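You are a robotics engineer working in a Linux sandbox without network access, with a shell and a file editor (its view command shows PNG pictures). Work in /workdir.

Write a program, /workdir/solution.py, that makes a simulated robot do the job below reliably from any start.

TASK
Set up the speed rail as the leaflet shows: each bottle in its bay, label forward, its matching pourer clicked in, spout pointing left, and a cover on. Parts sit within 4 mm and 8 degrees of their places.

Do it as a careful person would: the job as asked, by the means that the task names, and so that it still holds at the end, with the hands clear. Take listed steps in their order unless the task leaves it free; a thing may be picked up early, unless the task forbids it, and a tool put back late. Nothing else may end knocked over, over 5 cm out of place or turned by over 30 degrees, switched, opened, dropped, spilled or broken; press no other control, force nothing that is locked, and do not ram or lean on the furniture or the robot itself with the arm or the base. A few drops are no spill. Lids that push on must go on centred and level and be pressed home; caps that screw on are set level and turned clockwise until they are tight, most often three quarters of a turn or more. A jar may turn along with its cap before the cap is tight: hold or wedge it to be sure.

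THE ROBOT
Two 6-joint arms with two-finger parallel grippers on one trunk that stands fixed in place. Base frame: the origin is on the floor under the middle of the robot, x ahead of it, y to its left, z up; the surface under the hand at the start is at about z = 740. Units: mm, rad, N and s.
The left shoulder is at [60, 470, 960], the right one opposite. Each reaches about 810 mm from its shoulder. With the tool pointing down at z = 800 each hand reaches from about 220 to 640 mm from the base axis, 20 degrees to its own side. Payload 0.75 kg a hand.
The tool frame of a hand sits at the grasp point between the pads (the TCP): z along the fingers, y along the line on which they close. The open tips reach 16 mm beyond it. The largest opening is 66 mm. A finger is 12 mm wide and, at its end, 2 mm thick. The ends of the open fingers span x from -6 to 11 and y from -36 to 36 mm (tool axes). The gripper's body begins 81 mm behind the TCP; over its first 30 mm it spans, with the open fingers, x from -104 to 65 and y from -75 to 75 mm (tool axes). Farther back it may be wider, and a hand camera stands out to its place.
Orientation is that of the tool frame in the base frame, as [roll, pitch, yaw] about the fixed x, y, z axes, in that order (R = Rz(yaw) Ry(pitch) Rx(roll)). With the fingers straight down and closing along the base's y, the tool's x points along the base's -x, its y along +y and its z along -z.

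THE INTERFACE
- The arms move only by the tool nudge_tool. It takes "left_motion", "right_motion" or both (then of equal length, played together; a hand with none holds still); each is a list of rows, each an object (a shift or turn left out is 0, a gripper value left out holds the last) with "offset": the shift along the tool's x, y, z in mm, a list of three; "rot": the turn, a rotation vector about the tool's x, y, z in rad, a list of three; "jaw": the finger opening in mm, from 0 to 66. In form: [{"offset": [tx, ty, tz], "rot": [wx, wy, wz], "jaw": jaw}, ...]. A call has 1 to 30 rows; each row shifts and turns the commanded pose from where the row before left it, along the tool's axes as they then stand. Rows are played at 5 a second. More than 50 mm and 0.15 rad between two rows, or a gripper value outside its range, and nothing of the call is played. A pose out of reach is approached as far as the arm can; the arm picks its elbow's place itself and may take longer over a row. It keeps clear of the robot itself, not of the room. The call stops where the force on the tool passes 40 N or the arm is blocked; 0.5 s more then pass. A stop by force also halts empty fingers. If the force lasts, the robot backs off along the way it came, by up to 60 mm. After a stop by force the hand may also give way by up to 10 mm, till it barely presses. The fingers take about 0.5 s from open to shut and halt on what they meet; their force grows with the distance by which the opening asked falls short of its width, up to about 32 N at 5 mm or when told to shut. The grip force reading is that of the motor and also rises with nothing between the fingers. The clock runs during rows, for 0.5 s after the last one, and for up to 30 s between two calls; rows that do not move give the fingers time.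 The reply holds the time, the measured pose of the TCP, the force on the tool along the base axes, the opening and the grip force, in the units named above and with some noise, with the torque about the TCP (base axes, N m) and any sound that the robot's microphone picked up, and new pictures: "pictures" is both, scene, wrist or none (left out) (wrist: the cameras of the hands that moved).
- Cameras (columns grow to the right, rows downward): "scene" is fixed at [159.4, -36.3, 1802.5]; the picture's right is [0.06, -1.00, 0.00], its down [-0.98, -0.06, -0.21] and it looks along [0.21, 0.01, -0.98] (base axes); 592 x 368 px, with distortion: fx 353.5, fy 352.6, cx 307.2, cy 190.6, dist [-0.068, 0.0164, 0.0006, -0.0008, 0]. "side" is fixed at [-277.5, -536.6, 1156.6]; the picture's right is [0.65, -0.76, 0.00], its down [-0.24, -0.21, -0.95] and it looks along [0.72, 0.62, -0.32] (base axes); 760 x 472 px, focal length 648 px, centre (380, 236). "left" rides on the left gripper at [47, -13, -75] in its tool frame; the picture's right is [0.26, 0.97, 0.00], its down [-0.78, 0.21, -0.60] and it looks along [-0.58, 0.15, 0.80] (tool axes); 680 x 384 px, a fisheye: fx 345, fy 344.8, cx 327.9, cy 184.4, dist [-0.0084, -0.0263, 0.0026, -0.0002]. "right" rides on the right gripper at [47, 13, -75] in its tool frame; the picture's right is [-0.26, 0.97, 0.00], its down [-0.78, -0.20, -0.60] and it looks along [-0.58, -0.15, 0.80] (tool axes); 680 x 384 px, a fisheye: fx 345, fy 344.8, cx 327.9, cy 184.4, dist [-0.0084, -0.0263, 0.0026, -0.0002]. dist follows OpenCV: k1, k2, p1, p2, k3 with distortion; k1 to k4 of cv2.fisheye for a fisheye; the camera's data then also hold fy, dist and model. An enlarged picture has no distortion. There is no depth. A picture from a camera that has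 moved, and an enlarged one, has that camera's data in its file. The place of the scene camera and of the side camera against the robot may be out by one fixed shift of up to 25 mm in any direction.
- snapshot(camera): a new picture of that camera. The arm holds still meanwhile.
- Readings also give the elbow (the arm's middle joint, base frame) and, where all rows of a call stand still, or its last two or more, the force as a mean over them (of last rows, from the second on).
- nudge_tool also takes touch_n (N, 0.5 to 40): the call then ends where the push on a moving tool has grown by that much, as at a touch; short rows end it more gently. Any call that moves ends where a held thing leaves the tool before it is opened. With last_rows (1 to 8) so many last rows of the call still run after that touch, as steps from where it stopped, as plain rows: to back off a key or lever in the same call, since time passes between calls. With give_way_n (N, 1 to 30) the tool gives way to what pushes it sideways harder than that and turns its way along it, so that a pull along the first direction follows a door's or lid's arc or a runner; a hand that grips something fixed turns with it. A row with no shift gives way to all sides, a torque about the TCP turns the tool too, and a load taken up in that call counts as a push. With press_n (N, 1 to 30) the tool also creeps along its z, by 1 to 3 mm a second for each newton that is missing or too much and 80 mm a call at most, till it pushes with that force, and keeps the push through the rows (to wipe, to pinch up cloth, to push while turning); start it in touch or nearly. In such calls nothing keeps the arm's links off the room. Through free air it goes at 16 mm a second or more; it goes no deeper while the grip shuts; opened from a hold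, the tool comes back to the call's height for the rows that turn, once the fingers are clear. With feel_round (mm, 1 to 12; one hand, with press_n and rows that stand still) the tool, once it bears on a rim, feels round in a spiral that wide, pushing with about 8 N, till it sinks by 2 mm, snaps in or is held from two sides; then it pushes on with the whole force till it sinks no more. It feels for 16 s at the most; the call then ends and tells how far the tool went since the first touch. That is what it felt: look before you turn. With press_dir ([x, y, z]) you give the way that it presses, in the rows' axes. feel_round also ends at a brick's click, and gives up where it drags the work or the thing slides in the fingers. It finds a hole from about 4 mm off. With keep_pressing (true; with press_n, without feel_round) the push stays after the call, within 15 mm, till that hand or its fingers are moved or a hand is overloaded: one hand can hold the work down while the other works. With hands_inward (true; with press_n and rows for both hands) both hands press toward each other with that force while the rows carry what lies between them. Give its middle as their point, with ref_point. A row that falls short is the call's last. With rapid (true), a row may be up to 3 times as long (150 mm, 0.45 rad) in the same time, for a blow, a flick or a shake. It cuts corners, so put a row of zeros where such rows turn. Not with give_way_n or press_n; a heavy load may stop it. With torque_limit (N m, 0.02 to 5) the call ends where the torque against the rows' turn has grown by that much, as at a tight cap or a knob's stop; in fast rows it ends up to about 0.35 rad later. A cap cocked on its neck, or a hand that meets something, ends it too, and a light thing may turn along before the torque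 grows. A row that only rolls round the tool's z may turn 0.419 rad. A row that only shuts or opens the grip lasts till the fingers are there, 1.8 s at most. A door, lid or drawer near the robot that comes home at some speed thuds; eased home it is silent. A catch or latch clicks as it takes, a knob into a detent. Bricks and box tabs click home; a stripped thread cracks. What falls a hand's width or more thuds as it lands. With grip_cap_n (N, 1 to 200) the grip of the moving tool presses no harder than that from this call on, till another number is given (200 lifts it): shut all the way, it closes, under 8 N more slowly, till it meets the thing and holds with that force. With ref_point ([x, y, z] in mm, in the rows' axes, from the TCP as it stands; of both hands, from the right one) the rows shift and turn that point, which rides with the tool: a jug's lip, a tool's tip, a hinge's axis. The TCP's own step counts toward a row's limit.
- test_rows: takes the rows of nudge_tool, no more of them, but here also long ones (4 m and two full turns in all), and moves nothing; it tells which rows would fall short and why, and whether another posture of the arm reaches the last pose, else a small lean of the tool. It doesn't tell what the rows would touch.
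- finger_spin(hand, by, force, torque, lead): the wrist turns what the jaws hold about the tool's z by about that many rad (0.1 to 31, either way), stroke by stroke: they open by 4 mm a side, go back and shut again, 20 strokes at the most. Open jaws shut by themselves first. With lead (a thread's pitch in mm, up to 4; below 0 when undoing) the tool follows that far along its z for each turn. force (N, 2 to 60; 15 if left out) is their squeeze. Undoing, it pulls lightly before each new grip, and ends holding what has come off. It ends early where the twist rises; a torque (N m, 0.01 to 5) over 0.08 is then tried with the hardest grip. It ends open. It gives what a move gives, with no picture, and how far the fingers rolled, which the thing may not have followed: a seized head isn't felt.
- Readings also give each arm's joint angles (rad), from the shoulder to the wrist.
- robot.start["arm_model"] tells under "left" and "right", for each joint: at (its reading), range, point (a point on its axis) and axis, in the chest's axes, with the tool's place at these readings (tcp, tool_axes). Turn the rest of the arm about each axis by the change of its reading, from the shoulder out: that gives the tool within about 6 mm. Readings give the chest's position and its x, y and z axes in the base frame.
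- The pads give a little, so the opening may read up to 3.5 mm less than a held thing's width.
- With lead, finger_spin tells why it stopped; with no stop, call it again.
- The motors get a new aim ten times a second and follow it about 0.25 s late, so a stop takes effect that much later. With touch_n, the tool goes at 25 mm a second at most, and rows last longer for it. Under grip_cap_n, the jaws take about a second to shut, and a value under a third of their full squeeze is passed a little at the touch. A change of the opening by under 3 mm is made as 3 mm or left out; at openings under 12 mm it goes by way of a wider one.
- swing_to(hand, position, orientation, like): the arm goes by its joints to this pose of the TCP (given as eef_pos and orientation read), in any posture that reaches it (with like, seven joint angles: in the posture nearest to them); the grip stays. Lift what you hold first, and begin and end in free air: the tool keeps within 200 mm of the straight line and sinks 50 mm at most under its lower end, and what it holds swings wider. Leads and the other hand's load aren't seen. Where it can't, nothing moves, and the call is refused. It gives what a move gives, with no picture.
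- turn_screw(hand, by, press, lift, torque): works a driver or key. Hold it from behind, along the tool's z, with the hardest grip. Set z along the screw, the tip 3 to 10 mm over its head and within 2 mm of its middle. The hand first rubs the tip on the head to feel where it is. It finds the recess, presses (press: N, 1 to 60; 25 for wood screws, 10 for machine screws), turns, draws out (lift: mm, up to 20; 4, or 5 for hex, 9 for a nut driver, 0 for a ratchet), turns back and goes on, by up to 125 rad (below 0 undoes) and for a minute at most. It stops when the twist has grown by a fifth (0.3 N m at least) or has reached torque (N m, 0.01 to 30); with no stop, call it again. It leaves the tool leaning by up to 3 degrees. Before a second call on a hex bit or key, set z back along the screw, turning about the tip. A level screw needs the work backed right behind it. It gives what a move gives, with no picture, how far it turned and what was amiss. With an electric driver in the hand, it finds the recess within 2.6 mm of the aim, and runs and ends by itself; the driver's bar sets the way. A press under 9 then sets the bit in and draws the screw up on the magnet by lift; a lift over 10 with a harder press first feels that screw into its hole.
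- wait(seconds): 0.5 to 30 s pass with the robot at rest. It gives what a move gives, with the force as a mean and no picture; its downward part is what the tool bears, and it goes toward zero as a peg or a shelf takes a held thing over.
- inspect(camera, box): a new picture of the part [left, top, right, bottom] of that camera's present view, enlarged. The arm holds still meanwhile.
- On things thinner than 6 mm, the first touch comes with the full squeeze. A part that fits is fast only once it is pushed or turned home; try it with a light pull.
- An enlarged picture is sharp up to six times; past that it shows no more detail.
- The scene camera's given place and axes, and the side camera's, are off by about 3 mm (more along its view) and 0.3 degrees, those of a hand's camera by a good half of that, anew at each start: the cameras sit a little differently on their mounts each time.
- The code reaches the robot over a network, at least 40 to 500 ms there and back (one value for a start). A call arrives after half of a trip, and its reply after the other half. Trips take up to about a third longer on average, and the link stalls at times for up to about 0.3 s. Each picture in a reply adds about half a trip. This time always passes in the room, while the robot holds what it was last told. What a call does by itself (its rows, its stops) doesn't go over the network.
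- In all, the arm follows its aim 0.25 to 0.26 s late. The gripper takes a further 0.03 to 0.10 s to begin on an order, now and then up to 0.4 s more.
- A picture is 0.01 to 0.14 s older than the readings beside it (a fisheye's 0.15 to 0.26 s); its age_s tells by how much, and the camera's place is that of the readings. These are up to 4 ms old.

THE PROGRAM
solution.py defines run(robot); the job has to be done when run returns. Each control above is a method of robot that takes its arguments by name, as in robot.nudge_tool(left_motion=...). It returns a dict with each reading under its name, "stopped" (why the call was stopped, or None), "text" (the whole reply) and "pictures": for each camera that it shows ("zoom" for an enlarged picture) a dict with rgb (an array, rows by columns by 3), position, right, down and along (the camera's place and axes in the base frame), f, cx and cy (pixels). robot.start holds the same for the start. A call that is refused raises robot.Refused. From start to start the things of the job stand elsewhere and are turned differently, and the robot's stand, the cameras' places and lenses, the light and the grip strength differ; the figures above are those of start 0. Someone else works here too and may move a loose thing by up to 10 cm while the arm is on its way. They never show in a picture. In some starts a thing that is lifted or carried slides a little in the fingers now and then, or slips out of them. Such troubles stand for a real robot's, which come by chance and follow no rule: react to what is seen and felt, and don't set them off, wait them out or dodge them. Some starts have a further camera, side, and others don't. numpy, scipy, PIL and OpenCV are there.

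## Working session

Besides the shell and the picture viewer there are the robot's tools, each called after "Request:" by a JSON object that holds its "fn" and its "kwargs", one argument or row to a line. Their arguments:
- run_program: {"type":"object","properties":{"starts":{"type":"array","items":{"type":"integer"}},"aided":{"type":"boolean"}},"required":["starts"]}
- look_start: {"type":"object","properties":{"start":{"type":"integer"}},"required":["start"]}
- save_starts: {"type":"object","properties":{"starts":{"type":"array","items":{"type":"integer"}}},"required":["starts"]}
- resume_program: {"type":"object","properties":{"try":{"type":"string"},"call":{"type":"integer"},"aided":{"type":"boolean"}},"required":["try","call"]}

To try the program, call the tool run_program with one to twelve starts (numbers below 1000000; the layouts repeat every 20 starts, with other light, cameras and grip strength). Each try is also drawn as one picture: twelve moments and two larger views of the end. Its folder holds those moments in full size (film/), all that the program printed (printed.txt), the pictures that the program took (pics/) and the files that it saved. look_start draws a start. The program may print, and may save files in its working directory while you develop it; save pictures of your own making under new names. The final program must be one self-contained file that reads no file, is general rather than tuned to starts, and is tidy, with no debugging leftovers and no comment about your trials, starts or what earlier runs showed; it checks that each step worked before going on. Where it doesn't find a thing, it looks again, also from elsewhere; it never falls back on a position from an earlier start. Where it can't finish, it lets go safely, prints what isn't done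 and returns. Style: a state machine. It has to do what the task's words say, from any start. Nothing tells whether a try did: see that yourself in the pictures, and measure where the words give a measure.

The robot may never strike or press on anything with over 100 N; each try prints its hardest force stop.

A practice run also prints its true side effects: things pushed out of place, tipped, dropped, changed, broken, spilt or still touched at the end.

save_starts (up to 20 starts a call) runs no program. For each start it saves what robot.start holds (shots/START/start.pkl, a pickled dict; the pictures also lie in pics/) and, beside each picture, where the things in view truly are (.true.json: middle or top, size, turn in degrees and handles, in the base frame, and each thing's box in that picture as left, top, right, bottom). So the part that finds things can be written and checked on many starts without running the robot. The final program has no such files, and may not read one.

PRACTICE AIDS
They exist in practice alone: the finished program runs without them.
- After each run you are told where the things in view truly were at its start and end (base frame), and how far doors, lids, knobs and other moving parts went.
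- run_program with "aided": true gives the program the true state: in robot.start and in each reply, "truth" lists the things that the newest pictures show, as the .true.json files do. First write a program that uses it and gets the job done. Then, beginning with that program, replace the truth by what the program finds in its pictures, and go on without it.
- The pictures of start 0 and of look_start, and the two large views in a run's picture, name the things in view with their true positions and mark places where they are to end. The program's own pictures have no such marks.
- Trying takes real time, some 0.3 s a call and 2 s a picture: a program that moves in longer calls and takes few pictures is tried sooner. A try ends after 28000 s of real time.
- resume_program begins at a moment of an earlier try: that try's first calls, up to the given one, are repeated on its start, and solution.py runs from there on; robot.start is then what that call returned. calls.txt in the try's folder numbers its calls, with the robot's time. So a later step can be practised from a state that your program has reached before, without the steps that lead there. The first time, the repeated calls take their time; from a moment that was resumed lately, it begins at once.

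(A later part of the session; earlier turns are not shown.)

```bash
cd /workdir; cat src/30_arm.py src/35_calibration.py
```

```text
# ---------------------------------------------------------------------- arms

UPPER_ARM = np.array([59.55, 0.0, 300.0])
FOREARM, HAND = 300.0, 199.7
JOINT_RANGE = np.array([[-3.054, 3.054], [-1.815, 1.221], [0.035, 3.107],
                        [-3.054, 3.054], [-1.832, 2.199], [-3.054, 3.054]])
JOINT_STIFFNESS = np.array([43.0, 265.0, 227.0, 10.4, 37.0, 10.4])   # N m / rad
SAG = 6.5   # N at the wrist, as which the shoulder and the elbow give way
OPEN, BACK_OFF = 66, 60.0


class Trouble(Exception):
    """A step did not work."""


class Blocked(Trouble):
    """The arm stopped short."""


def tool_axes(heading, lean):
    """Fingers down and leaning towards the heading, with the camera on the near side."""
    return about_z(heading) @ about_y(-lean) @ np.diag([-1.0, 1.0, -1.0])


def stance(pose):
    """Heading and lean of a tool pose."""
    heading = math.atan2(-pose.R[0, 1], pose.R[1, 1])
    return heading, math.atan2(pose.R[:, 2] @ radial(heading), -pose.R[2, 2])


def between(a, b, share):
    return a.varied(share * b.since(a))


def backed(pose, by=BACK_OFF):
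    return pose.shifted(-by * pose.R[:, 2])


def finger_points(opening):
    """Points on the two fingers, in the tool's frame."""
    points = []
    for z in (15.5, 10, 4, -3, -10, -18, -26, -34, -42, -50, -60, -72):
        back, front, inner, outer = (np.interp(z, (-72, -50, -30, 15.5), edge) for edge in (
            (-15, -25, -18, -2), (24, 32, 25, 8), (4.5, 4.5, 3, 0), (26, 26, 20, 2)))
        for x in np.linspace(back, front, 2 + int((front - back) / 9)):
            points += [(x, inner, z), (x, (inner + outer) / 2, z), (x, outer, z)]
    points = np.array(points) + [0, opening / 2, 0]
    return points, points * [1, -1, 1]


def zoom_box(centre, half, size):
    """A box of these half sides round the centre, pushed inside a picture of this size."""
    half = np.floor(half * min(1.0, *(size / 2 / half)))
    centre = np.clip(np.round(centre), half, size - half)
    return [int(value) for value in (*(centre - half), *(centre + half))]


class Arm:
    """One arm: its kinematics, the errors of its readings and camera, and its moves."""

    def __init__(self, robot, name):
        self.robot, self.name = robot, name
        self.side = 1 if name == "left" else -1
        self.shoulder = np.array([60.0, 470.0 * self.side, 960.0])
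        self.errors = np.zeros(12)   # six joint offsets, then a twist of the camera's mount
        self.lag = np.zeros(6)       # added to the joints' aims against friction and sag
        self.weight = 0.0            # of what the hand holds, in N
        self.take(robot.start)
        self.aim = self.reading
        self.lens = robot.start["pictures"][name]
        axes = np.array([self.lens[key] for key in ("right", "down", "along")]).T
        self.mount = self.reading.inverse() @ Pose(self.lens["position"], axes)

    # kinematics

    def chain(self, q):
        """The tool's pose, and a point on each joint's axis with that axis."""
        spin = -self.side
        waist = about_z(spin * q[0])
        upper = waist @ about_y(q[1])
        fore = upper @ about_y(q[2])
        rolled = fore @ about_z(spin * q[3])
        bent = rolled @ about_y(q[4])
        elbow = self.shoulder + upper @ UPPER_ARM
        wrist = elbow + FOREARM * fore[:, 2]
        points = np.array([self.shoulder, self.shoulder, elbow, wrist, wrist, wrist])
        axes = np.array([spin * UP, waist[:, 1], waist[:, 1], spin * fore[:, 2], rolled[:, 1], spin * bent[:, 2]])
        return Pose(wrist + HAND * bent[:, 2], bent @ about_z(spin * q[5])), points, axes

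    def jacobian(self, q, point):
        _, points, axes = self.chain(q)
        return np.r_[np.cross(axes, point - points).T, axes.T]

    def solve(self, pose):
        """The joint angles for a tool pose, or None."""
        x, y, z = pose.p - HAND * pose.R[:, 2] - self.shoulder
        upper, kink = math.hypot(*UPPER_ARM), math.atan2(UPPER_ARM[0], UPPER_ARM[2])
        cosine = (x * x + y * y + z * z - upper ** 2 - FOREARM ** 2) / (2 * upper * FOREARM)
        if abs(cosine) > 1:
            return None
        waist, elbow = math.atan2(y, x), math.acos(cosine)
        fore = math.atan2(math.hypot(x, y), z) - math.atan2(FOREARM * math.sin(elbow), upper + FOREARM * cosine) + elbow
        wrist = (about_z(waist) @ about_y(fore)).T @ pose.R
        spin = -self.side
        return np.array([spin * waist, fore - elbow - kink, elbow + kink, spin * math.atan2(wrist[1, 2], wrist[0, 2]),
                         math.acos(max(-1.0, min(1.0, wrist[2, 2]))), spin * math.atan2(wrist[2, 1], -wrist[2, 0])])

    def leeway(self, q):
        """How far (rad) the joints stay from their ends, a straight elbow and a straight wrist."""
        if q is None:
            return -1.0
        read = q - self.errors[:6]
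        return min((read - JOINT_RANGE[:, 0]).min(), (JOINT_RANGE[:, 1] - read).min(),
                   read[2] - 0.35, read[4] - 0.15, 1.8 - abs(read[3]))

    def camera(self, q, errors):
        """Where the camera truly is at the joint readings q."""
        return self.chain(q + errors[:6])[0] @ self.mount.varied(errors[6:])

    # readings

    def take(self, reply):
        read = {key[len(self.name) + 1:]: value for key, value in reply.items() if key.startswith(self.name + "_")}
        self.reading = Pose(read["eef_pos"], Rotation.from_euler("xyz", read["orientation"]).as_matrix())
        self.force = np.array(read["contact_force"])
        self.opening, self.squeeze = read["gripper_width"], read["grasp_force"]
        self.text = reply["text"]
        q = np.delete(read["joint angles"], 2)
        weights = np.array([1, 1, 1, 200, 200, 200])   # the pose reads finer than the angles do
        system = np.r_[self.jacobian(q, self.reading.p) * weights[:, None], 100 * np.eye(6)]
        misfit = np.r_[self.reading.since(self.chain(q)[0]) * weights, np.zeros(6)]
        self.q_read = q + np.linalg.lstsq(system, misfit, rcond=None)[0]

    @property
    def q(self):
        return self.q_read + self.errors[:6]

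    @property
    def pose(self):
        return self.chain(self.q)[0]

    def viewpoint(self, point, heading, lean, distance, aside=0.0):
        """The tool pose that puts the point into the camera's picture, clear of the fingers."""
        axes = tool_axes(heading, lean)
        sight = unit(np.array([-0.4, 0.15 * self.side, 1]) if not aside else np.array([-0.3, aside, 1]))
        return Pose(point - axes @ (self.mount.p + distance * sight), axes)

    def look(self, point, radius):
        """An enlarged picture of a ball round the point, with the fingers masked."""
        camera = self.camera(self.q_read, self.errors)
        x, y, z = local = camera.inverse()(point)
        pixel = self.lens["f"] * math.atan2(math.hypot(x, y), z) * unit(local[:2]) + [self.lens["cx"], self.lens["cy"]]
        half = max(40.0, self.lens["f"] * math.atan2(radius, norm(local)))
        box = zoom_box(pixel, np.full(2, half), np.array(self.lens["rgb"].shape[1::-1]))
        picture = self.robot.inspect(camera=self.name, box=box)["pictures"]["zoom"]
        view = View(picture, camera @ (self.chain(self.q_read)[0] @ self.mount).inverse())
        for finger in finger_points(self.opening):
            view.mask(self.pose(finger), 1.5 * view.scale(self.pose.p))
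        return view

    # moves

    def order(self, pose, push=None):
        """The pose to ask for so that the tool gets to this one, and pushes there with this force."""
        q = self.solve(pose)
        if q is None:
            raise Blocked("out of reach")
        loads = [(SAG * UP, backed(pose, HAND).p), (self.weight * UP, pose.p), push or (0 * UP, pose.p)]
        torques = sum(force @ self.jacobian(q, point)[:3] for force, point in loads) / 1000
        return self.chain(q + torques / JOINT_STIFFNESS - self.errors[:6] + self.lag)[0]

    def rows(self, orders):
        """Rows from the present aim through the orders, and the aim after each."""
        rows, aims, aim = [], [], self.aim
        for order in orders:
            step = order.since(aim)
            count = max(1, math.ceil(max(norm(step[:3]) / 48, norm(step[3:]) / 0.145)))
            for _ in range(count):
                rows.append({"offset": (step[:3] / count @ aim.R).tolist(), "rot": (step[3:] / count @ aim.R).tolist()})
                aim = aim.varied(step / count)
                aims.append(aim)
        return rows, aims

    def send(self, rows, aim, **options):
        reply = self.robot.nudge_tool(**{self.name + "_motion": rows}, **options)
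        self.take(reply)
        self.aim = aim
        if reply["stopped"] or "out of reach" in self.text:
            self.aim, self.lag = self.reading, np.zeros(6)
            raise Blocked(reply["stopped"] or "the arm fell short")

    def follow(self, poses, jaw=None, push=None, **options):
        """Move through the tool poses, a row for each."""
        rows, aims = self.rows([self.order(pose, push) for pose in poses])
        if jaw is not None:
            rows[0]["jaw"] = jaw
        for first in range(0, len(rows), 30):
            self.send(rows[first:first + 30], aims[first:first + 30][-1], **options)

    def glide(self, goal, step=10.0, start=None, **options):
        """Move straight to the goal at about `step` mm a row."""
        start = start or self.pose
        way = goal.since(start)
        count = max(1, math.ceil(max(norm(way[:3]), 300 * norm(way[3:])) / step))
        self.follow([between(start, goal, (k + 1) / count) for k in range(count)], **options)

    def learn_lag(self, goal, gain=1.0):
        self.lag = np.clip(self.lag + gain * (self.solve(goal) - self.q), -0.035, 0.035)

    def settle(self, goal, within=1.0, tries=6):
        """Work off what friction leaves between the tool and the goal."""
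        for _ in range(tries):
            if norm((self.pose.p - goal.p) * [1, 1, 0.5]) < within:
                return
            self.learn_lag(goal, 0.8)
            self.follow([goal])

    def rest(self, rows=1):
        self.send([{}] * rows, self.aim)

    def grip(self, opening, force=200):
        self.send([{"jaw": opening}, {}, {}], self.aim, grip_cap_n=force)

    def swing(self, order):
        """Go by the joints to a pose as the arm reads it; this also makes the aim known exactly."""
        q = self.solve(order)
        self.take(self.robot.swing_to(hand=self.name, position=order.p.tolist(), like=np.insert(q, 2, 0).tolist(),
                                      orientation=Rotation.from_matrix(order.R).as_euler("xyz").tolist()))
        self.aim, self.lag = order, np.zeros(6)


# --------------------------------------------------------------- calibration

class Calibration:
    """Finds the joint offsets, the cameras' errors and the rail's place from pictures of the rail."""

    ARM_DOUBT = [0.012] * 3 + [0.07] * 3 + [1.8] * 3 + [0.003] * 3
    DOUBT = np.array([15, 15, 0.05] + [12] * 3 + [0.005] * 3 + 2 * ARM_DOUBT)
    LOOSE = [30, 30, 30, 0.08, 0.08, 0.08]

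    def __init__(self, arms, scene_view, rail):
        self.arms, self.first_rail = arms, upright([*rail.p[:2], RAIL_TOP], rail.heading)
        self.errors = np.zeros(len(self.DOUBT))   # rail, scene camera, each arm
        self.sightings = [(None, None, scene_view)]
        self.readings = [self.read(self.sightings[0], fit(scene_view, RAIL, rail, self.LOOSE))]
        self.solve()

    def rail(self, errors=None):
        x, y, angle = (self.errors if errors is None else errors)[:3]
        return self.first_rail.varied(np.array([x, y, 0, 0, 0, angle]))

    def scene_correction(self, errors=None):
        pivot = Pose(self.first_rail.p)
        return pivot.varied((self.errors if errors is None else errors)[3:9]) @ pivot.inverse()

    def share(self, arm, errors):
        return errors[9:21] if arm is self.arms[0] else errors[21:]

    def camera(self, sighting, errors):
        arm, q, view = sighting
        if arm is None:
            return self.scene_correction(errors) @ view.given
        return arm.camera(q, self.share(arm, errors)) @ (arm.chain(q)[0] @ arm.mount).inverse() @ view.given

    def read(self, sighting, match):
        """The camera as seen from the rail, with the weight that this measurement deserves."""
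        camera = sighting[2].camera
        seen = match.pose.inverse() @ camera
        lever = np.eye(6)
        lever[:3, 3:] = np.cross(np.eye(3), camera.p - match.pose.p).T
        axes = np.kron(np.eye(2), match.pose.R.T) @ lever
        doubt = axes @ np.linalg.inv(match.firmness + 1e-6 * np.eye(6)) @ axes.T
        return seen, np.linalg.inv(np.linalg.cholesky(doubt + np.diag([0.2] * 3 + [0.0006] * 3) ** 2))

    def misfits(self, errors):
        from_rail = self.rail(errors).inverse()
        return np.array([weight @ (from_rail @ self.camera(sighting, errors)).since(seen)
                         for sighting, (seen, weight) in zip(self.sightings, self.readings)])

    def solve(self):
        trust = np.ones(len(self.sightings))
        for _ in range(5):
            misfits = self.misfits(self.errors)
            slopes = np.array([((self.misfits(self.errors + 1e-4 * probe) - misfits) * trust[:, None]).ravel() / 1e-4
                               for probe in np.diag(self.DOUBT)]).T
            system = slopes.T @ slopes + np.eye(len(self.DOUBT))
            pull = slopes.T @ (misfits * trust[:, None]).ravel() + self.errors / self.DOUBT
            self.errors = self.errors - self.DOUBT * np.linalg.solve(system, pull)
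            trust = 1 / np.sqrt(1 + (norm(self.misfits(self.errors)) / 5) ** 2)
        for arm in self.arms:
            arm.errors = self.share(arm, self.errors).copy()

    def add(self, arm, view):
        """Take in a hand's picture of the rail, if the rail can be made out in it."""
        turns = np.radians([0] if self.count(arm) > 1 else [-6, -3, 0, 3, 6])
        match = find(view, RAIL, self.rail(), 35 if self.count(arm) else 70, 5, self.LOOSE, turns)
        if match.support("hole") > 0.5 and match.support() > 0.55 and match.met.sum() > 40:
            self.sightings.append((arm, arm.q_read, view))
            self.readings.append(self.read(self.sightings[-1], match))
            self.solve()
        return match

    def refine(self):
        for k, sighting in enumerate(self.sightings):
            sighting[2].camera = self.camera(sighting, self.errors)
            self.readings[k] = self.read(sighting, fit(sighting[2], RAIL, self.rail(), self.LOOSE, 1.5))
        self.solve()

    def count(self, arm):
        """How many of this arm's pictures agree with the result."""
        agree = norm(self.misfits(self.errors)) < 8
        return sum(ok for ok, sighting in zip(agree, self.sightings) if sighting[0] is arm)
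```

```bash
cd /workdir; cat src/40_bench.py src/50_plan.py src/60_job.py
```

```text
# ----------------------------------------------------------------- the bench

DECK = (-126, 0, 0, 300, 900, 0, 845)   # the robot's own deck and arm bases, as solids
ARM_BASES = [(60, y, 0, 0, 0, 80, 1030) for y in (470, -470)]


def gaps(points, solids):
    """Distances from points to upright solids (x, y, heading, half x, half y, rounding, top)."""
    x, y, heading, half_x, half_y, rounding, top = np.array(solids, np.float32).T
    points = points.astype(np.float32)[..., None]
    dx, dy, above = points[..., 0, :] - x, points[..., 1, :] - y, points[..., 2, :] - top
    along = np.maximum(np.abs(dx * np.cos(heading) + dy * np.sin(heading)) - half_x, 0)
    across = np.maximum(np.abs(dy * np.cos(heading) - dx * np.sin(heading)) - half_y, 0)
    beside = np.sqrt(along ** 2 + across ** 2) - rounding
    return np.sqrt(np.maximum(beside, 0) ** 2 + np.maximum(above, 0) ** 2) + np.minimum(np.maximum(beside, above), 0)


def slab(pose, x, y, half_x, half_y, top):
    return (*pose([x, y, 0])[:2], pose.heading, half_x, half_y, 0, top)


def corners(solid):
    x, y, heading, half_x, half_y, rounding, top = solid
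    out = radial(np.radians(np.arange(15, 360, 30.0)))
    rim = upright((x, y, 0), heading)(np.sign(out) * [half_x, half_y, 0] + rounding * out)
    return np.r_[rim + TABLE * UP, rim + top * UP]


class Bench:
    """Where everything stands, as the overhead camera finds it."""

    LEVEL = [10, 10, 1.0, 0.003, 0.003, 0.05]   # the doubt about something that stands on the table

    def __init__(self, robot):
        self.robot = robot
        self.correction = Pose()
        self.rail = self.leaflet = self.block = None
        self.parts = [Part(kind, bay) for kind in (BOTTLE, POURER, COVER) for bay in range(len(DRINKS))]

    def of(self, kind):
        return [part for part in self.parts if part.kind is kind]

    def goal(self, part):
        """Where the part belongs: in its bay, or on the part under it."""
        kind = part.kind
        if kind is BOTTLE:
            place = self.rail([0, BAY_PITCH * (2 - part.bay), 0])
        else:
            place = self.under(part).pose.p
        return upright([*place[:2], kind.seat], self.rail.heading + (kind.facing or 0))

    def under(self, part):
        return self.of(BOTTLE if part.kind is POURER else POURER)[part.bay]

    def holes(self):
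        return [self.block([0, HOLE_PITCH * k, 0]) for k in range(-2, 3)] if self.block else []

    def fixtures(self):
        solids = [slab(self.rail, 0, 0, 40, 215, RAIL_TOP), slab(self.rail, 0, 0, 12, 235, TABLE + 8),
                  slab(self.rail, 0, 930, 400, 500, TABLE + 110)]   # the last is the set next door
        for share in np.arange(8) / 8:
            solids.append(slab(self.leaflet, LEAFLET_DEPTH, 0, LEAFLET_DEPTH * (1 - share), LEAFLET_WIDTH / 2,
                               TABLE + LEAFLET_HEIGHT * (share + 1 / 8)))
        return solids + ([slab(self.block, 0, 0, 22, 128, BLOCK_TOP)] if self.block else [])

    def solids(self, without=()):
        standing = [part for part in self.parts if part.pose and part not in without]
        return [DECK, *ARM_BASES, (0, 0, 0, 2000, 2000, 0, TABLE), *self.fixtures(),
                *(solid for part in standing for solid in part.kind.solids(part.pose.p))]

    # looking from above

    def look(self, point, radius):
        whole = View(self.robot.start["pictures"]["scene"], self.correction)
        half = radius * whole.scale(point) * whole.size / whole.size[1]
        box = zoom_box(whole.project(point), np.maximum(half, whole.size / 12), whole.size)
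        return View(self.robot.inspect(camera="scene", box=box)["pictures"]["zoom"], self.correction)

    def find_rail(self):
        middle = upright([500, 0, RAIL_TOP])
        loose = [20, 20, 20, 0.006, 0.006, 0.05]
        for radius, turns in ((340, 10), (480, 40)):
            match = find(self.look(middle.p, radius), RAIL, middle, 0.7 * radius, 6, loose, np.radians(range(-turns, turns + 1, 2)))
            view = self.look(match.pose.p, 230)
            match = fit(view, RAIL, match.pose, loose, 10)
            if match.support() > 0.4:
                self.rail = match.pose
                return view
        raise Trouble("the rail is not in sight")

    def find_leaflet(self):
        behind = self.rail @ Pose([130, 0, TABLE - RAIL_TOP])
        view = self.look(behind([80, 0, 130]), 330)
        match = find(view, LEAFLET, behind, 130, 7, [20, 20, 5, 0.01, 0.03, 0.1], np.radians(range(-20, 21, 2)))
        self.leaflet = upright(match.pose.p, match.pose.heading) if match.support() > 0.4 else behind.shifted([-50, 0, 0])

    def find_block(self):
        if self.block:
            view = self.look(self.block.p, 150)
            match = fit(view, BLOCK, self.block, self.LEVEL, 2)
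        if not self.block or match.support("side") < 0.5:
            front = self.rail @ Pose([-150, 50, BLOCK_TOP - RAIL_TOP])
            view = self.look(front.p, 330)
            view.mask(corners(self.fixtures()[0]))
            view.mask(corners(slab(self.rail, -390, 0, 100, 500, TABLE)))
            match = find(view, BLOCK, front, 270, 6, self.LEVEL, np.radians(range(-60, 61, 4)), 5)
            view = self.look(match.pose.p, 150)
            match = fit(view, BLOCK, match.pose, self.LEVEL, 5)
        found = match.support("side") > 0.4 and match.support("seat") > 0.2
        self.block = upright([*match.pose.p[:2], BLOCK_TOP], match.pose.heading) if found else None
        note("block", match.support("side"), match.support("seat"))
        return view

    def standing(self, kind, views, count):
        """The best matches for parts that stand on the table, each with the picture that shows it."""
        grid = self.rail(np.array([(x, y, TABLE - RAIL_TOP) for x in range(-280, 260, 3) for y in range(-390, 460, 3)]))
        middles = grid + kind.grip / 2 * UP
        owners = np.argmin([np.abs(view.project(middles) / view.size - 0.5).max(1) for view in views], 0)
        scores = np.zeros(len(grid))
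        for k in np.unique(owners):
            scores[owners == k] = search(views[k], kind.plain, Pose(), grid[owners == k], 3)
        found = [(views[owners[k]], fit(views[owners[k]], kind.plain, Pose(grid[k]), self.LEVEL, 4))
                 for k in best_places(scores, grid, count + 2, 2 * kind.bulk[0][0] - 4) if scores[k] > kind.least_score]
        return [(view, match) for view, match in found if match.support() > kind.least_support][:count]

    def assign(self, parts, found):
        """Tell which match is which part, by colour and by where the parts stood before."""
        costs = np.zeros((len(found), len(parts)))
        for row, (view, match) in zip(costs, found):
            row += [min(norm(match.pose.p - part.pose.p), 100) / 1e4 if part.pose else 0.01 for part in parts]
            if parts[0].kind is not COVER:
                row += parts[0].kind.colour_misfits(view, match.pose)[[part.bay for part in parts]]
        matches = {parts[column]: found[row][1] for row, column in zip(*linear_sum_assignment(costs))}
        for part in parts:
            if part not in matches:
                part.pose = None
            elif not part.pose or norm(matches[part].pose.p - part.pose.p) > 6:
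                part.pose, part.doubt = upright(matches[part].pose.p), math.pi
                if part.kind is not COVER:
                    view = self.look(part.pose([0, 0, part.kind.grip / 2]), 80)
                    place = fit(view, part.kind.plain, part.pose, self.LEVEL, 2).pose.p
                    heading, part.doubt = part.kind.turn_of(view, upright(place), part.bay)
                    part.pose = upright(place, heading)

    def survey(self, views=None):
        """Find the parts that are not in the rail yet, in these pictures or from above."""
        loose = {kind: [part for part in self.of(kind) if not part.in_bay] for kind in (BOTTLE, POURER, COVER)}
        view = self.find_block()
        pourers = [fit(view, POURER.plain, Pose(hole), self.LEVEL, 3) for hole in self.holes()]
        self.assign(loose[POURER], [(view, match) for match in pourers if match.support("flange") > 0.4])
        views = views or [self.look(self.rail([x, y, 0]), 170) for x in (-180, 0, 180) for y in (-260, 30, 320)]
        for kind in (BOTTLE, COVER):
            if loose[kind]:
                hiding = [solid for part in self.parts if part.pose and (part.in_bay or part.kind is not kind and kind is COVER)
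                          for solid in part.kind.solids(part.pose.p)]
                for view, solid in itertools.product(views, self.fixtures()[:2] + self.fixtures()[3:] + hiding):
                    view.mask(corners(solid))
                self.assign(loose[kind], self.standing(kind, views, len(loose[kind])))


# ------------------------------------------------------------------ planning

LEANS = np.radians([0, 12, 24, 34, 44, 54])
HEADINGS = np.radians(np.arange(0, 360, 10))
SHIFTED = (np.arange(len(HEADINGS))[:, None] + np.arange(len(HEADINGS))) % len(HEADINGS)
MOVE_COST, NO_WAY = 8.0, 1000.0
HAND_BALLS = np.array([(x, y, -85.5, 13) for x in (-4, 13) for y in range(-64, 65, 16)]
                      + [(46, y, -85, 18) for y in (-20, 0, 20)]
                      + [(-14, 0, -114, 30), (-50, 0, -112, 24), (-80, 0, -110, 32)]
                      + [(-10, 0, z, 42) for z in (-150, -180, -210)])


def hand_balls(opening, stride=1):
    """The hand as centres and radii in the tool's frame."""
    fingers = np.concatenate(finger_points(opening))[::stride]
    return np.r_[fingers, HAND_BALLS[:, :3]], np.r_[np.full(len(fingers), stride - 1.0), HAND_BALLS[:, 3]]


def stance_pose(values):
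    return Pose(values[:3], tool_axes(*values[3:]))


class Router:
    """Finds free ways for one arm. Its nodes are x, y, z, heading and lean."""

    METRIC = np.array([1, 1, 1, 200, 200])

    def __init__(self, arm, solids, opening, load=None):
        self.arm, self.solids, self.loaded = arm, solids, load is not None
        self.centres, self.radii = hand_balls(opening, 4)
        if self.loaded:
            self.centres, self.radii = np.r_[self.centres, load], np.r_[self.radii, np.zeros(len(load))]

    def node(self, pose):
        heading, lean = stance(pose)
        bearing = math.atan2(*(pose.p - self.arm.shoulder)[1::-1])
        return np.array([*pose.p, bearing + wrap(heading - bearing), lean])

    def room(self, pose):
        """The joints' leeway, and the arm's distance from each solid."""
        q = self.arm.solve(pose)
        room = (gaps(pose(self.centres), self.solids) - self.radii[:, None]).min(0)
        if q is not None:
            forearm = np.linspace(*self.arm.chain(q)[1][2:4], 7)
            room = np.minimum(room, gaps(forearm, self.solids).min(0) - 50)
        return self.arm.leeway(q), room

    def route(self, start, goal):
        ends = np.array([self.node(start), self.node(goal)])
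        limits = [self.room(stance_pose(end)) for end in ends]
        for margin in (45, 22, 10):
            def free(node):
                leeway, room = self.room(stance_pose(node))
                eased = [limit[1] - 1 + 0.3 * max(0, norm(node[:3] - end[:3]) - 50) for end, limit in zip(ends, limits)]
                return leeway > min(0.09, *(limit[0] - 0.01 for limit in limits)) and (room > np.minimum(margin, np.minimum(*eased))).all()

            nodes = self.search(np.array([*ends, *filter(free, self.detours(ends))]), free)
            if nodes is not None:
                return nodes
        raise Blocked("no free way")

    def detours(self, ends):
        random = np.random.default_rng(0)
        raised = [end + [0, 0, rise, 0, 0] for end in ends for rise in (40, 80, 130, 190, 260)]
        shares = random.uniform(-0.1, 1.1, (120, 1))
        scattered = ends[0] + shares * (ends[1] - ends[0]) + random.normal(size=(120, 5)) * [70, 70, 0, 0.4, 0.2]
        scattered[:, 2] = random.uniform(ends[:, 2].min(), 1150, 120)
        if self.loaded:
            scattered[:, 4] = ends[:, 4].mean()
        return np.r_[raised, scattered]

    def search(self, nodes, free):
        """The shortest way from the first node to the second; legs are checked only as needed."""
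        lengths = norm((nodes[:, None] - nodes) * self.METRIC)
        costs, checked = lengths + 60, set()
        for _ in range(250):
            before = dijkstra(costs, indices=1, return_predecessors=True)[1]
            if before[0] < 0:
                break
            way = [0]
            while way[-1] != 1:
                way.append(before[way[-1]])
            for a, b in itertools.pairwise(way):
                if (a, b) not in checked:
                    steps = np.linspace(nodes[a], nodes[b], int(lengths[a, b] / 15) + 2)[1:-1]
                    if not all(map(free, [*steps[2::4], *np.delete(steps, np.s_[2::4], 0)])):
                        costs[a, b] = costs[b, a] = np.inf
                        break
                    checked.add((a, b))
            else:
                return nodes[way]
        return None


class Station:
    """A place for a part, and how well each arm can hold the part there at each lean and heading."""

    def __init__(self, arms, kind, place, groups, shunned, offset=0.0):
        self.place, self.offset = place, offset
        holds = [kind.hold(Pose(place), heading + offset, lean) for lean in LEANS for heading in HEADINGS]
        centres, radii = hand_balls(kind.opening)
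        effort = np.full((len(arms), len(holds)), NO_WAY)
        for (a, arm), (k, hold) in itertools.product(enumerate(arms), enumerate(holds)):
            q = arm.solve(hold)
            if arm.leeway(q) > 0.04:
                leeway = min(arm.leeway(arm.solve(pose)) for pose in (hold, backed(hold), hold.shifted(kind.lift * UP)))
                heading, lean = stance(hold)
                if leeway > 0.04:
                    effort[a, k] = (0.2 / leeway) ** 2 + 4 * (lean - 0.3) ** 2
                if place[0] < 330 and (gaps(arm.chain(q - arm.errors[:6])[0](centres), [DECK])[:, 0] < radii).any():
                    effort[a, k] += 25
                for other, pose in shunned:
                    if other is arm and norm(pose.p - hold.p) < 30 and norm(pose.since(hold)[3:]) < 0.35:
                        effort[a, k] += 25
        self.effort = effort.reshape(len(arms), len(LEANS), -1)
        usable = np.flatnonzero(effort.min(0) < NO_WAY)
        hands = np.array([np.r_[holds[k](centres), backed(holds[k])(centres[::3])] for k in usable])
        room = np.full((len(groups), len(holds)), 99.0)
        for row, solids in zip(room, groups):
            near = [solid for solid in solids if gaps(place - 300 * UP, [solid])[0] < 300]
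            if near and len(usable):
                row[usable] = (gaps(hands, near).min(2) - np.r_[radii, radii[::3]]).min(1)
            if solids is not groups[0] and near and gaps(place - 300 * UP, near).min() < kind.bulk[0][0] + 2:
                row[:] = 0
        self.room = room.reshape(len(groups), len(LEANS), -1)

    def costs(self, groups):
        room = self.room[groups].min(0)
        return (self.effort + np.where(room > 1.5, (14 / np.maximum(room, 1.5)) ** 2, NO_WAY)).reshape(-1, len(HEADINGS))


class Move:
    """One trip of a part: the arm, its stance at the start, and the part's pose at the end."""

    def __init__(self, part, arm, heading, lean, target, to_bay):
        self.part, self.arm, self.heading, self.lean = part, arm, heading, lean
        self.target, self.to_bay = target, to_bay


class Planner:
    """Chooses the order of the parts of one kind, and the moves that bring each to its place.

    A part may have to be set down on the way, to change hands or to be turned further.
    The solids come in groups: what stays, each part where it is, each part where it belongs.
    """

    def __init__(self, bench, arms, parts, shunned):
        self.bench, self.arms, self.parts, self.kind = bench, arms, parts, parts[0].kind
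        self.goals = [bench.goal(part) for part in parts]
        places = [part.pose.p for part in parts] + [goal.p for goal in self.goals]
        groups = [bench.solids(without=parts)] + [self.kind.solids(place) for place in places]
        offsets = [0] * len(parts) + [goal.heading - part.pose.heading for part, goal in zip(parts, self.goals)]
        stations = [Station(arms, self.kind, place, groups, shunned, offset)
                    for place, offset in itertools.zip_longest(places + self.spots(), offsets, fillvalue=0)]
        self.stations, self.stops = stations[:len(places)], stations[len(places):]
        self.order = functools.cache(self.order)

    def spots(self):
        """Places to set a part down in between."""
        if self.kind is POURER:
            return self.bench.holes()
        grid = self.bench.rail(np.array([(x, y, TABLE - RAIL_TOP) for x in range(-225, -60, 10) for y in range(-300, 300, 10)]))
        solids = [solid for solid in self.bench.solids() if solid[-1] > TABLE]
        free = gaps(grid, solids).min(1) - self.kind.bulk[0][0]
        stretch = np.max([norm((grid - arm.shoulder)[:, :2]) for arm in self.arms], 0)
        scores = np.where(free > 14, 500 + np.minimum(free, 45) - 0.4 * stretch, 0)
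        return [grid[k] for k in best_places(scores, grid, 6, 45) if scores[k] > 0]

    def trip(self, k, left):
        """The cost of getting part k to its goal while these parts are left, and the first move."""
        count = len(self.parts)
        groups = [0] + [1 + j if j in left else 1 + count + j for j in range(count) if j != k]
        stations = [self.stations[count + k], self.stations[k], *self.stops]
        costs = np.array([station.costs(groups) for station in stations])
        turning = MOVE_COST + 0.3 * np.abs(wrap(HEADINGS))
        legs = (costs[:, None, :, None] + costs[:, :, SHIFTED]).min((2, 4)) + turning   # from, to, turn
        if self.kind is POURER:
            legs[0] = NO_WAY   # it is not set into its bottle in between
        rest = np.full((len(stations), len(HEADINGS)), NO_WAY)   # by station and turn so far
        rest[0, :1 if self.kind.facing else None] = 0
        for _ in range(2):
            rest = np.minimum(rest, (legs[:, :, None] + rest[:, SHIFTED]).min((1, 3)))
        stop, shift = np.unravel_index((legs[1] + rest).argmin(), rest.shape)
        grip, step = np.unravel_index((costs[1] + costs[stop][:, SHIFTED[shift]]).argmin(), costs[1].shape)
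        target = upright(stations[stop].place, self.parts[k].pose.heading + HEADINGS[shift] + stations[stop].offset)
        move = Move(self.parts[k], self.arms[grip // len(LEANS)], HEADINGS[step], LEANS[grip % len(LEANS)], target,
                    stop == 0 or stop == 1 and self.parts[k].in_bay)
        return min(NO_WAY, legs[1, stop, shift] + rest[stop, shift]), move

    def order(self, left):
        """The least total cost for the parts left, the cost of the first of them, and its first move."""
        options = []
        for k in left:
            cost, move = self.trip(k, left)
            later = self.order(left - {k})[0] if len(left) > 1 else 0
            options.append((cost + 0.999 * later, cost, move))
        return min(options, key=lambda option: option[0])

    def first_move(self):
        _, cost, move = self.order(frozenset(range(len(self.parts))))
        return move if cost < NO_WAY else None


# ------------------------------------------------------------------- the job

class Job:
    """The state machine: each state is a method that returns the next one."""

    def __init__(self, robot):
        self.robot = robot
        self.arms = [Arm(robot, "left"), Arm(robot, "right")]
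        self.bench = Bench(robot)
        self.shunned = []   # arms and tool poses that gave trouble

    # getting about

    def travel(self, arm, goal, load=None, without=(), jaw=None):
        """Go to the goal by a free way, easing into each leg and out of it."""
        router = Router(arm, self.bench.solids(without), max(arm.opening, jaw or 0), load)
        poses = []
        for a, b in itertools.pairwise(router.route(arm.pose, goal)):
            count = math.ceil(norm((b - a) * [1, 1, 1, 300, 300]) / (30 if load is None else 22)) + 1
            poses += [stance_pose(a + (b - a) * (1 - math.cos(math.pi * k / count)) / 2) for k in range(1, count + 1)]
        arm.lag = np.zeros(6)
        arm.follow(poses[:-1] + [goal], jaw)

    def parking(self, arm):
        return Pose([170, 700 * arm.side, 1120], tool_axes(1.1 * arm.side, 0))

    def park(self, arm):
        if norm(arm.pose.p - self.parking(arm).p) > 60:
            self.travel(arm, self.parking(arm))

    def viewpoints(self, arm, points, headings, leans, distance, clear):
        """The tool poses for looking at the points that the arm can reach with room to spare."""
        router = Router(arm, self.bench.solids(), OPEN)
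        for point, heading, lean in itertools.product(points, headings, leans):
            pose = arm.viewpoint(point, heading, lean, distance)
            if arm.leeway(arm.solve(pose)) > 0.1 and router.room(pose)[1].min() > clear:
                yield point, pose

    # states

    def prepare(self):
        for arm in self.arms:
            arm.glide(Pose([330, 330 * arm.side, 1120], tool_axes(0, 0)), 40)
            arm.swing(self.parking(arm))
        view = self.bench.find_rail()
        self.calibration = Calibration(self.arms, view, self.bench.rail)
        self.bench.rail, self.bench.correction = self.calibration.rail(), self.calibration.scene_correction()
        self.bench.find_leaflet()
        self.bench.survey()
        return self.calibrate

    def calibrate(self):
        """Show the rail to each hand's camera from postures that differ as much as they can."""
        bench, calibration = self.bench, self.calibration
        for arm in self.arms:
            points = bench.rail([(0, y * arm.side, 0) for y in (-90, 20, 130)])
            choices = list(self.viewpoints(arm, points, np.radians(range(-100, 61, 20)) * arm.side, LEANS[:4], 300, 65))
            postures = np.array([arm.solve(pose) for _, pose in choices])
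            novelty = 9 - 0.01 * norm(postures - postures.mean(0))
            for _ in range(min(12, len(choices))):
                k = novelty.argmax()
                novelty = np.minimum(novelty, norm(postures - postures[k]))
                point, pose = choices[k]
                self.travel(arm, pose)
                arm.rest()
                match = calibration.add(arm, arm.look(point, 300))
                note("cal", arm.name, len(choices), np.degrees(stance(pose)), match.support(), calibration.count(arm))
                if calibration.count(arm) >= 8:
                    break
            self.park(arm)
        calibration.refine()
        note("cal", norm(calibration.misfits(calibration.errors)), calibration.errors[3:9], [np.degrees(a.errors[:6]) for a in self.arms], [a.errors[6:9] for a in self.arms])
        if min(map(calibration.count, self.arms)) < 4:
            raise Trouble("the hands' cameras did not make out the rail")
        bench.rail, bench.correction = calibration.rail(), calibration.scene_correction()
        bench.find_leaflet()
        bench.block = None
        for part in bench.parts:
            part.pose = None
        return self.survey

    def survey(self):
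        self.bench.survey()
```

```bash
cd /workdir; cat dev/lib.py dev/rec.py dev/mk.sh dev/sk.py dev/e13.py dev/t.py; ls runs shots
```

```text
import glob, pickle, json, sys
sys.path.insert(0,'/workdir/dev')
import base as B
from plot import grid, plot
for _f in sorted(glob.glob('/workdir/src/[0-9]*.py')): exec(compile(open(_f).read(),_f,'exec'))
np.set_printoptions(precision=2, suppress=True, linewidth=200)
def draw(view,outline,pose,im=None,S=1,col=(0,255,255)):
    if im is None: im=cv2.resize(np.clip(view.image,0,255).astype(np.uint8),None,fx=S,fy=S,interpolation=cv2.INTER_CUBIC)
    px,n,ok=view.trace(outline,pose)
    for p in px[ok]: cv2.circle(im,tuple(((p+.5)*S*8-4).astype(int).tolist()),8,col,-1,cv2.LINE_AA,3)
    return im
def crop(view,im,P,half,size=400,S=1):
    u,v=(view.project(np.array(P,float))+.5)*S; h=half*view.scale(np.array(P,float))*S
    M=np.array([[size/2/h,0,size/2-u*size/2/h],[0,size/2/h,size/2-v*size/2/h]])
    return cv2.warpAffine(im,M,(size,size),flags=cv2.INTER_CUBIC)
def shapefit(make,dims,obs,reach=(2,1,.5,.3,.3,.3),sd=None):
    """obs: list of (view,pose,spread); fits dims and poses together"""
    names=list(dims); x=np.array([dims[k] for k in names],float); x0=x.copy(); poses=[o[1] for o in obs]; n=len(x)
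    sd=np.array([(sd or {}).get(k,2.) for k in names])
    for w in reach:
        H=np.zeros((n+6*len(obs),)*2); g=np.zeros(len(H)); H[:n,:n]=np.diag(sd**-2.); g[:n]=(x0-x)/sd**2
        O=make(**dict(zip(names,x))); Os=[make(**dict(zip(names,x+.01*e))) for e in np.eye(n)]; mets=[]
        for i,(v,p0,sp) in enumerate(obs):
            p=poses[i]; px,nn,ok=v.trace(O,p); width=max(w*v.scale(p.p)/1.5,.7)
            J=np.zeros((len(px),len(H)))
            for k,o in enumerate(Os): J[:,k]=((v.trace(o,p)[0]-px)*nn).sum(1)/.01
            for k,e in enumerate(np.diag([.1]*3+[.001]*3)): J[:,n+6*i+k]=((v.trace(O,p.varied(e))[0]-px)*nn).sum(1)/e.sum()
            J=J[ok]; wh,st=v.edges(px[ok],nn[ok],3*width,O.shade[ok]); W=st*np.exp(-.5*(wh/width)**2); t=W.sum(1); m=t/(t+.15); a=(W*wh).sum(1)/np.maximum(t,1e-9)
            H+=(J.T*m)@J/width**2; g+=(J.T*m)@a/width**2
            s=slice(n+6*i,n+6*i+6); H[s,s]+=np.diag(np.array(sp)**-2.); g[s]-=p.since(p0)/np.array(sp)**2
            mets.append({k:round(float(np.minimum(t,1)[O.tags[ok]==k].mean()),2) for k in dict.fromkeys(O.tags[ok].tolist())})
        d=np.linalg.solve(H,g); x=x+d[:n]; poses=[p.varied(d[n+6*i:n+6*i+6]) for i,p in enumerate(poses)]
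    return dict(zip(names,x.round(2).tolist())),poses,mets
def oldlog(run): return pickle.load(open(f'/workdir/runs/{run}/log.pkl','rb'))
class Stub:
    def __init__(s,start): s.start=start; s.next=None
    def inspect(s,**k): return s.next
def sketch(*a): pass
def note(*a): pass
def up(p): return None if p is None else Pose(*p)
class Run:
    def __init__(s,name):
        s.dir=f'/workdir/runs/{name}'; s.start,s.log,s.extra=pickle.load(open(s.dir+'/log.pkl','rb'))
        fs=sorted(glob.glob(s.dir+'/pics/*_zoom.png'),key=lambda f:int(f.split('/')[-1].split('_')[0])); idx=[i+1 for i,e in enumerate(s.log) if e[0]=='inspect']
        s.files=dict(zip(idx,fs[-len(idx):]))
    def pic(s,n):
        f=s.files[n]; d=json.load(open(f[:-4]+'.json')); d=d.get('camera',d) if isinstance(d.get('camera'),dict) else d; d['rgb']=cv2.imread(f)[...,::-1].copy(); return d
    def view(s,n,corr=Pose()): return View(s.pic(n),corr)
    def state(s): return pickle.load(open(s.dir+'/state.pkl','rb'))
def bench_of(S,start=None):
    b=Bench(Stub(start)); b.rail,b.leaflet,b.block,b.correction=map(up,(S['rail'],S['leaflet'],S['block'],S['corr']))
    for p,(ps,d,i,dn) in zip(b.parts,S['parts']): p.pose,p.doubt,p.in_bay,p.done=up(ps),d,i,dn
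    return b


import pickle, time, traceback
class Rec:
    """dev: logs every call"""
    def __init__(s, robot):
        global REC; REC=s
        s._r=robot; s.start=robot.start; s.Refused=robot.Refused; s.log=[]; s.f=open('out.txt','w'); s.tag=''; s.extra=[]; s.truth={}; s.n=0
    def __getattr__(s,name):
        def call(**k):
            o=getattr(s._r,name)(**k); s.last=o; s.n+=1
            s.log.append((name,s.tag,k,{a:b for a,b in o.items() if a!='pictures'}))
            for t in o.get('truth',[]): s.truth[t['name'] if t['name']!='dust cover' else (t['name'],round(t['centre'][0]/8),round(t['centre'][1]/8))]=t
            return o
        return call
    def say(s,*a): print(f'[{s.n}]',*[round(float(x),2) if isinstance(x,(float,np.floating)) else x for x in a],file=s.f,flush=True)
    def save(s): pickle.dump((s.start,s.log,s.extra),open('log.pkl','wb'))
def note(*a): REC.say(*a)
np.set_printoptions(precision=2, suppress=True, linewidth=200)
def pz(p): return None if p is None else (p.p,p.R)
def state_of(job):
    b=job.bench
    return dict(rail=pz(b.rail),leaflet=pz(b.leaflet),block=pz(b.block),corr=pz(b.correction),parts=[(pz(p.pose),p.doubt,p.in_bay,p.done) for p in b.parts],errors=[a.errors for a in job.arms],mounts=[pz(a.mount) for a in job.arms],lens=[a.lens for a in job.arms])
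def true_pose(part,T):
    k=part.kind
    if k is COVER:
        c=[t for t in T if t['name']=='dust cover']
        if not c or not part.pose: return None
        t=min(c,key=lambda t:norm(np.array(t['centre'])-part.pose([0,0,31])))
    else:
        nm=DRINKS[part.bay] if k is BOTTLE else ('blue','red','green','yellow','purple')[part.bay]
        c=[t for t in T if t['name'].startswith(nm) and t['name'].endswith(k.name)]
        if not c: return None
        t=c[0]
    h,a={'bottle':(80,-90),'pourer':(16.7,180),'cover':(31,0)}[k.name]
    p=upright(np.array(t['centre'],float)-[0,0,h],rad(t['yaw']+a)); p.tl=t['tilt']; return p
def vs_truth(part,T=None):
    t=true_pose(part,T or list(REC.truth.values()))
    if t is None or part.pose is None: return f'{part}: {None if part.pose is None else part.pose.p} no truth'
    return f'{part}: {part.pose.p-t.p} {np.degrees(wrap(part.pose.heading-t.heading)) if part.kind.facing else 0:.0f}±{np.degrees(part.doubt):.0f}'
import os
def sketch(view,outline,match,label=''):
    os.makedirs('sk',exist_ok=True)
    im=np.clip(view.image,0,255).astype(np.uint8); im[view.free==0]//=2
    px,n,ok=view.trace(outline,match.pose)
    for p in px[ok]: cv2.circle(im,tuple((p*8).astype(int).tolist()),10,(0,255,255),-1,cv2.LINE_AA,3)
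    txt=' '.join(f'{t}{match.support(t):.2f}' for t in dict.fromkeys(match.tags.tolist()))
    cv2.putText(im,f'{REC.n} {label}',(3,22),0,.8,(255,0,0),2); cv2.putText(im,txt,(3,im.shape[0]-8),0,.55,(255,0,255),2)
    k=len(os.listdir('sk')); cv2.imwrite(f'sk/{REC.n:04d}_{k}.jpg',im[...,::-1]); note('  see',label,txt)
    REC.extra.append((REC.n,label,pz(view.camera),pz(match.pose)))
#!/bin/bash
cd /workdir; cat src/[0-9]*.py dev/rec.py "$@" > solution.py
import sys,glob,cv2,numpy as np
# usage: sk.py run first last [size] [cols]
run=sys.argv[1]; a,b=int(sys.argv[2]),int(sys.argv[3]); S=int(sys.argv[4]) if len(sys.argv)>4 else 380; C=int(sys.argv[5]) if len(sys.argv)>5 else 5
fs=[f for f in sorted(glob.glob(f'/workdir/runs/{run}/sk/*.jpg')) if a<=int(f.split('/')[-1][:4])<=b]
sys.path.insert(0,'/workdir/dev'); from plot import grid
def fitin(im): k=S/max(im.shape[:2]); return cv2.resize(im,None,fx=k,fy=k,interpolation=cv2.INTER_AREA)
grid([fitin(cv2.imread(f)) for f in fs],C); print(len(fs))
def examine(job, part, arms, near=None, tries=3):
    kind = part.kind
    rng=np.random.default_rng(1)
    for arm in arms:
        V=list(job.viewpoints(arm,[part.pose([0,0,kind.middle])],np.radians(range(-160,161,20)),LEANS[:5],260 if kind is BOTTLE else 160,25))
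        if not V: continue
        pt,pose=V[rng.integers(len(V))]
        try: job.travel(arm,pose)
        except Blocked as e: note('blocked',e); continue
        arm.rest(); v=arm.look(pt,kind.size); r=kind.locate(v,part.pose,part.bay,False,15)
        q=Part(kind,part.bay)
        if r: q.pose,q.doubt=r[0].pose,r[1]
        note(arm.name,len(V),np.degrees(stance(pose)),'sag',arm.pose.p-pose.p,vs_truth(q),'| was',vs_truth(part)); return arm
def run(robot):
    robot=Rec(robot); job=Job(robot)
    try:
        st=job.prepare
        while st: t=time.process_time(); n=st.__name__; st=st(); note(n,time.process_time()-t)
        for p in job.bench.parts: note(vs_truth(p))
        b=job.bench; note('rail',b.rail.p,np.degrees(b.rail.heading),'leaflet',b.rail.inverse()(b.leaflet.p),np.degrees(b.leaflet.heading),'block',b.block and b.block.p,robot.truth.get('pourer block',{}).get('centre'))
        pickle.dump((state_of(job),robot.truth),open('state.pkl','wb'))
        for arm in job.arms:
            for p in b.parts:
                if p.pose and (p.pose.p[1]>20)==(arm.side>0): examine(job,p,[arm])
            job.park(arm)
    except Exception: note(traceback.format_exc())
    finally: robot.save()
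exec(open('/workdir/dev/lib.py').read())
import time
R=Run('016_start5'); b=bench_of(R.state()[0]); b.block=None
b.look=lambda *a: R.view(79,b.correction); note=print
t=time.time(); b.find_block(); print(b.block.p,time.time()-t)
S,T=R.state()
class A(Arm):
    def __init__(s,name,k,S):
        s.name=name; s.side=1 if name=='left' else -1; s.shoulder=np.array([60.,470*s.side,960]); s.errors=S['errors'][k]; s.mount=up(S['mounts'][k]); s.lens=S['lens'][k]
arms=[A('left',0,S),A('right',1,S)]
for run in ('016_start0','015_start4'):
    S,T=Run(run).state(); b=bench_of(S); arms=[A('left',0,S),A('right',1,S)]
    for kind in (BOTTLE,POURER,COVER):
        for it in range(14):
            todo=[p for p in b.of(kind) if not p.done]
            if not todo: break
            t=time.time(); P=Planner(b,arms,todo,[]); t1=time.time(); tot,c,m=P.order(frozenset(range(len(todo))))
            g=b.goal(m.part); turn_=wrap(m.target.heading-m.part.pose.heading)
            print(f'{t1-t:.1f}+{time.time()-t1:.1f}s total {tot:.0f} {c:.0f}',m.part,m.arm.name,'lean',round(np.degrees(m.lean)),'head',round(np.degrees(wrap(m.heading))),'->',round(np.degrees(wrap(m.heading+turn_))),m.part.pose.p.round(),m.target.p.round(),m.to_bay)
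            if c>=NO_WAY: 
                for p in todo: p.pose=b.goal(p); p.done=p.in_bay=True
                break
            m.part.pose=m.target; m.part.in_bay=m.to_bay; m.part.done=m.to_bay and (not kind.facing or abs(wrap(g.heading-m.target.heading))<.02)
runs:
002_start2
003_start0
004_start0
004_start4
005_start0
006_start0
007_start0
008_start0
009_start0
010_start0
010_start4
011_start0
012_start0
012_start1
012_start2
012_start3
012_start4
012_start5
012_start6
012_start7
012_start8
012_start9
013_start0
013_start4
013_start5
014_start0
014_start4
014_start5
015_start4
016_start0
016_start5

shots:
0
1
10
11
12
13
14
15
16
17
18
19
2
3
4
5
6
7
8
9
```

View /workdir/start0/pics/000_scene.png

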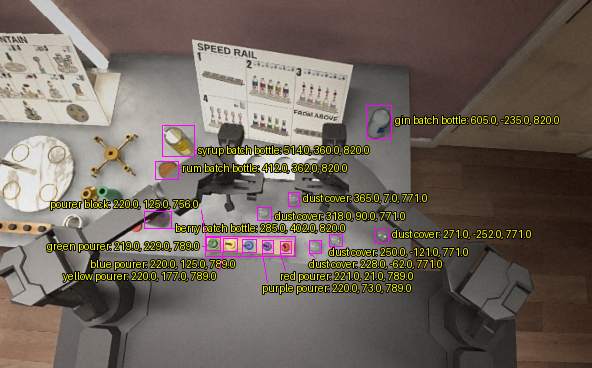

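View /workdir/start0/pics/000_side.png

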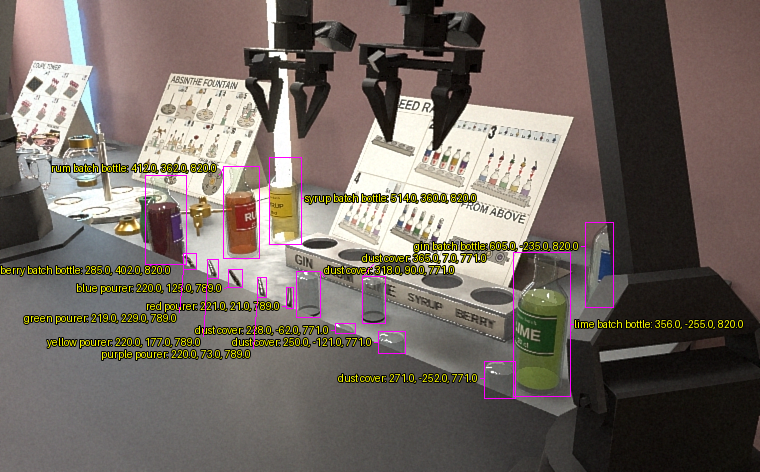

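```bash
cd /workdir; dev/mk.sh dev/e13.py; python -c "import solution"
```

```text
(no output)
```

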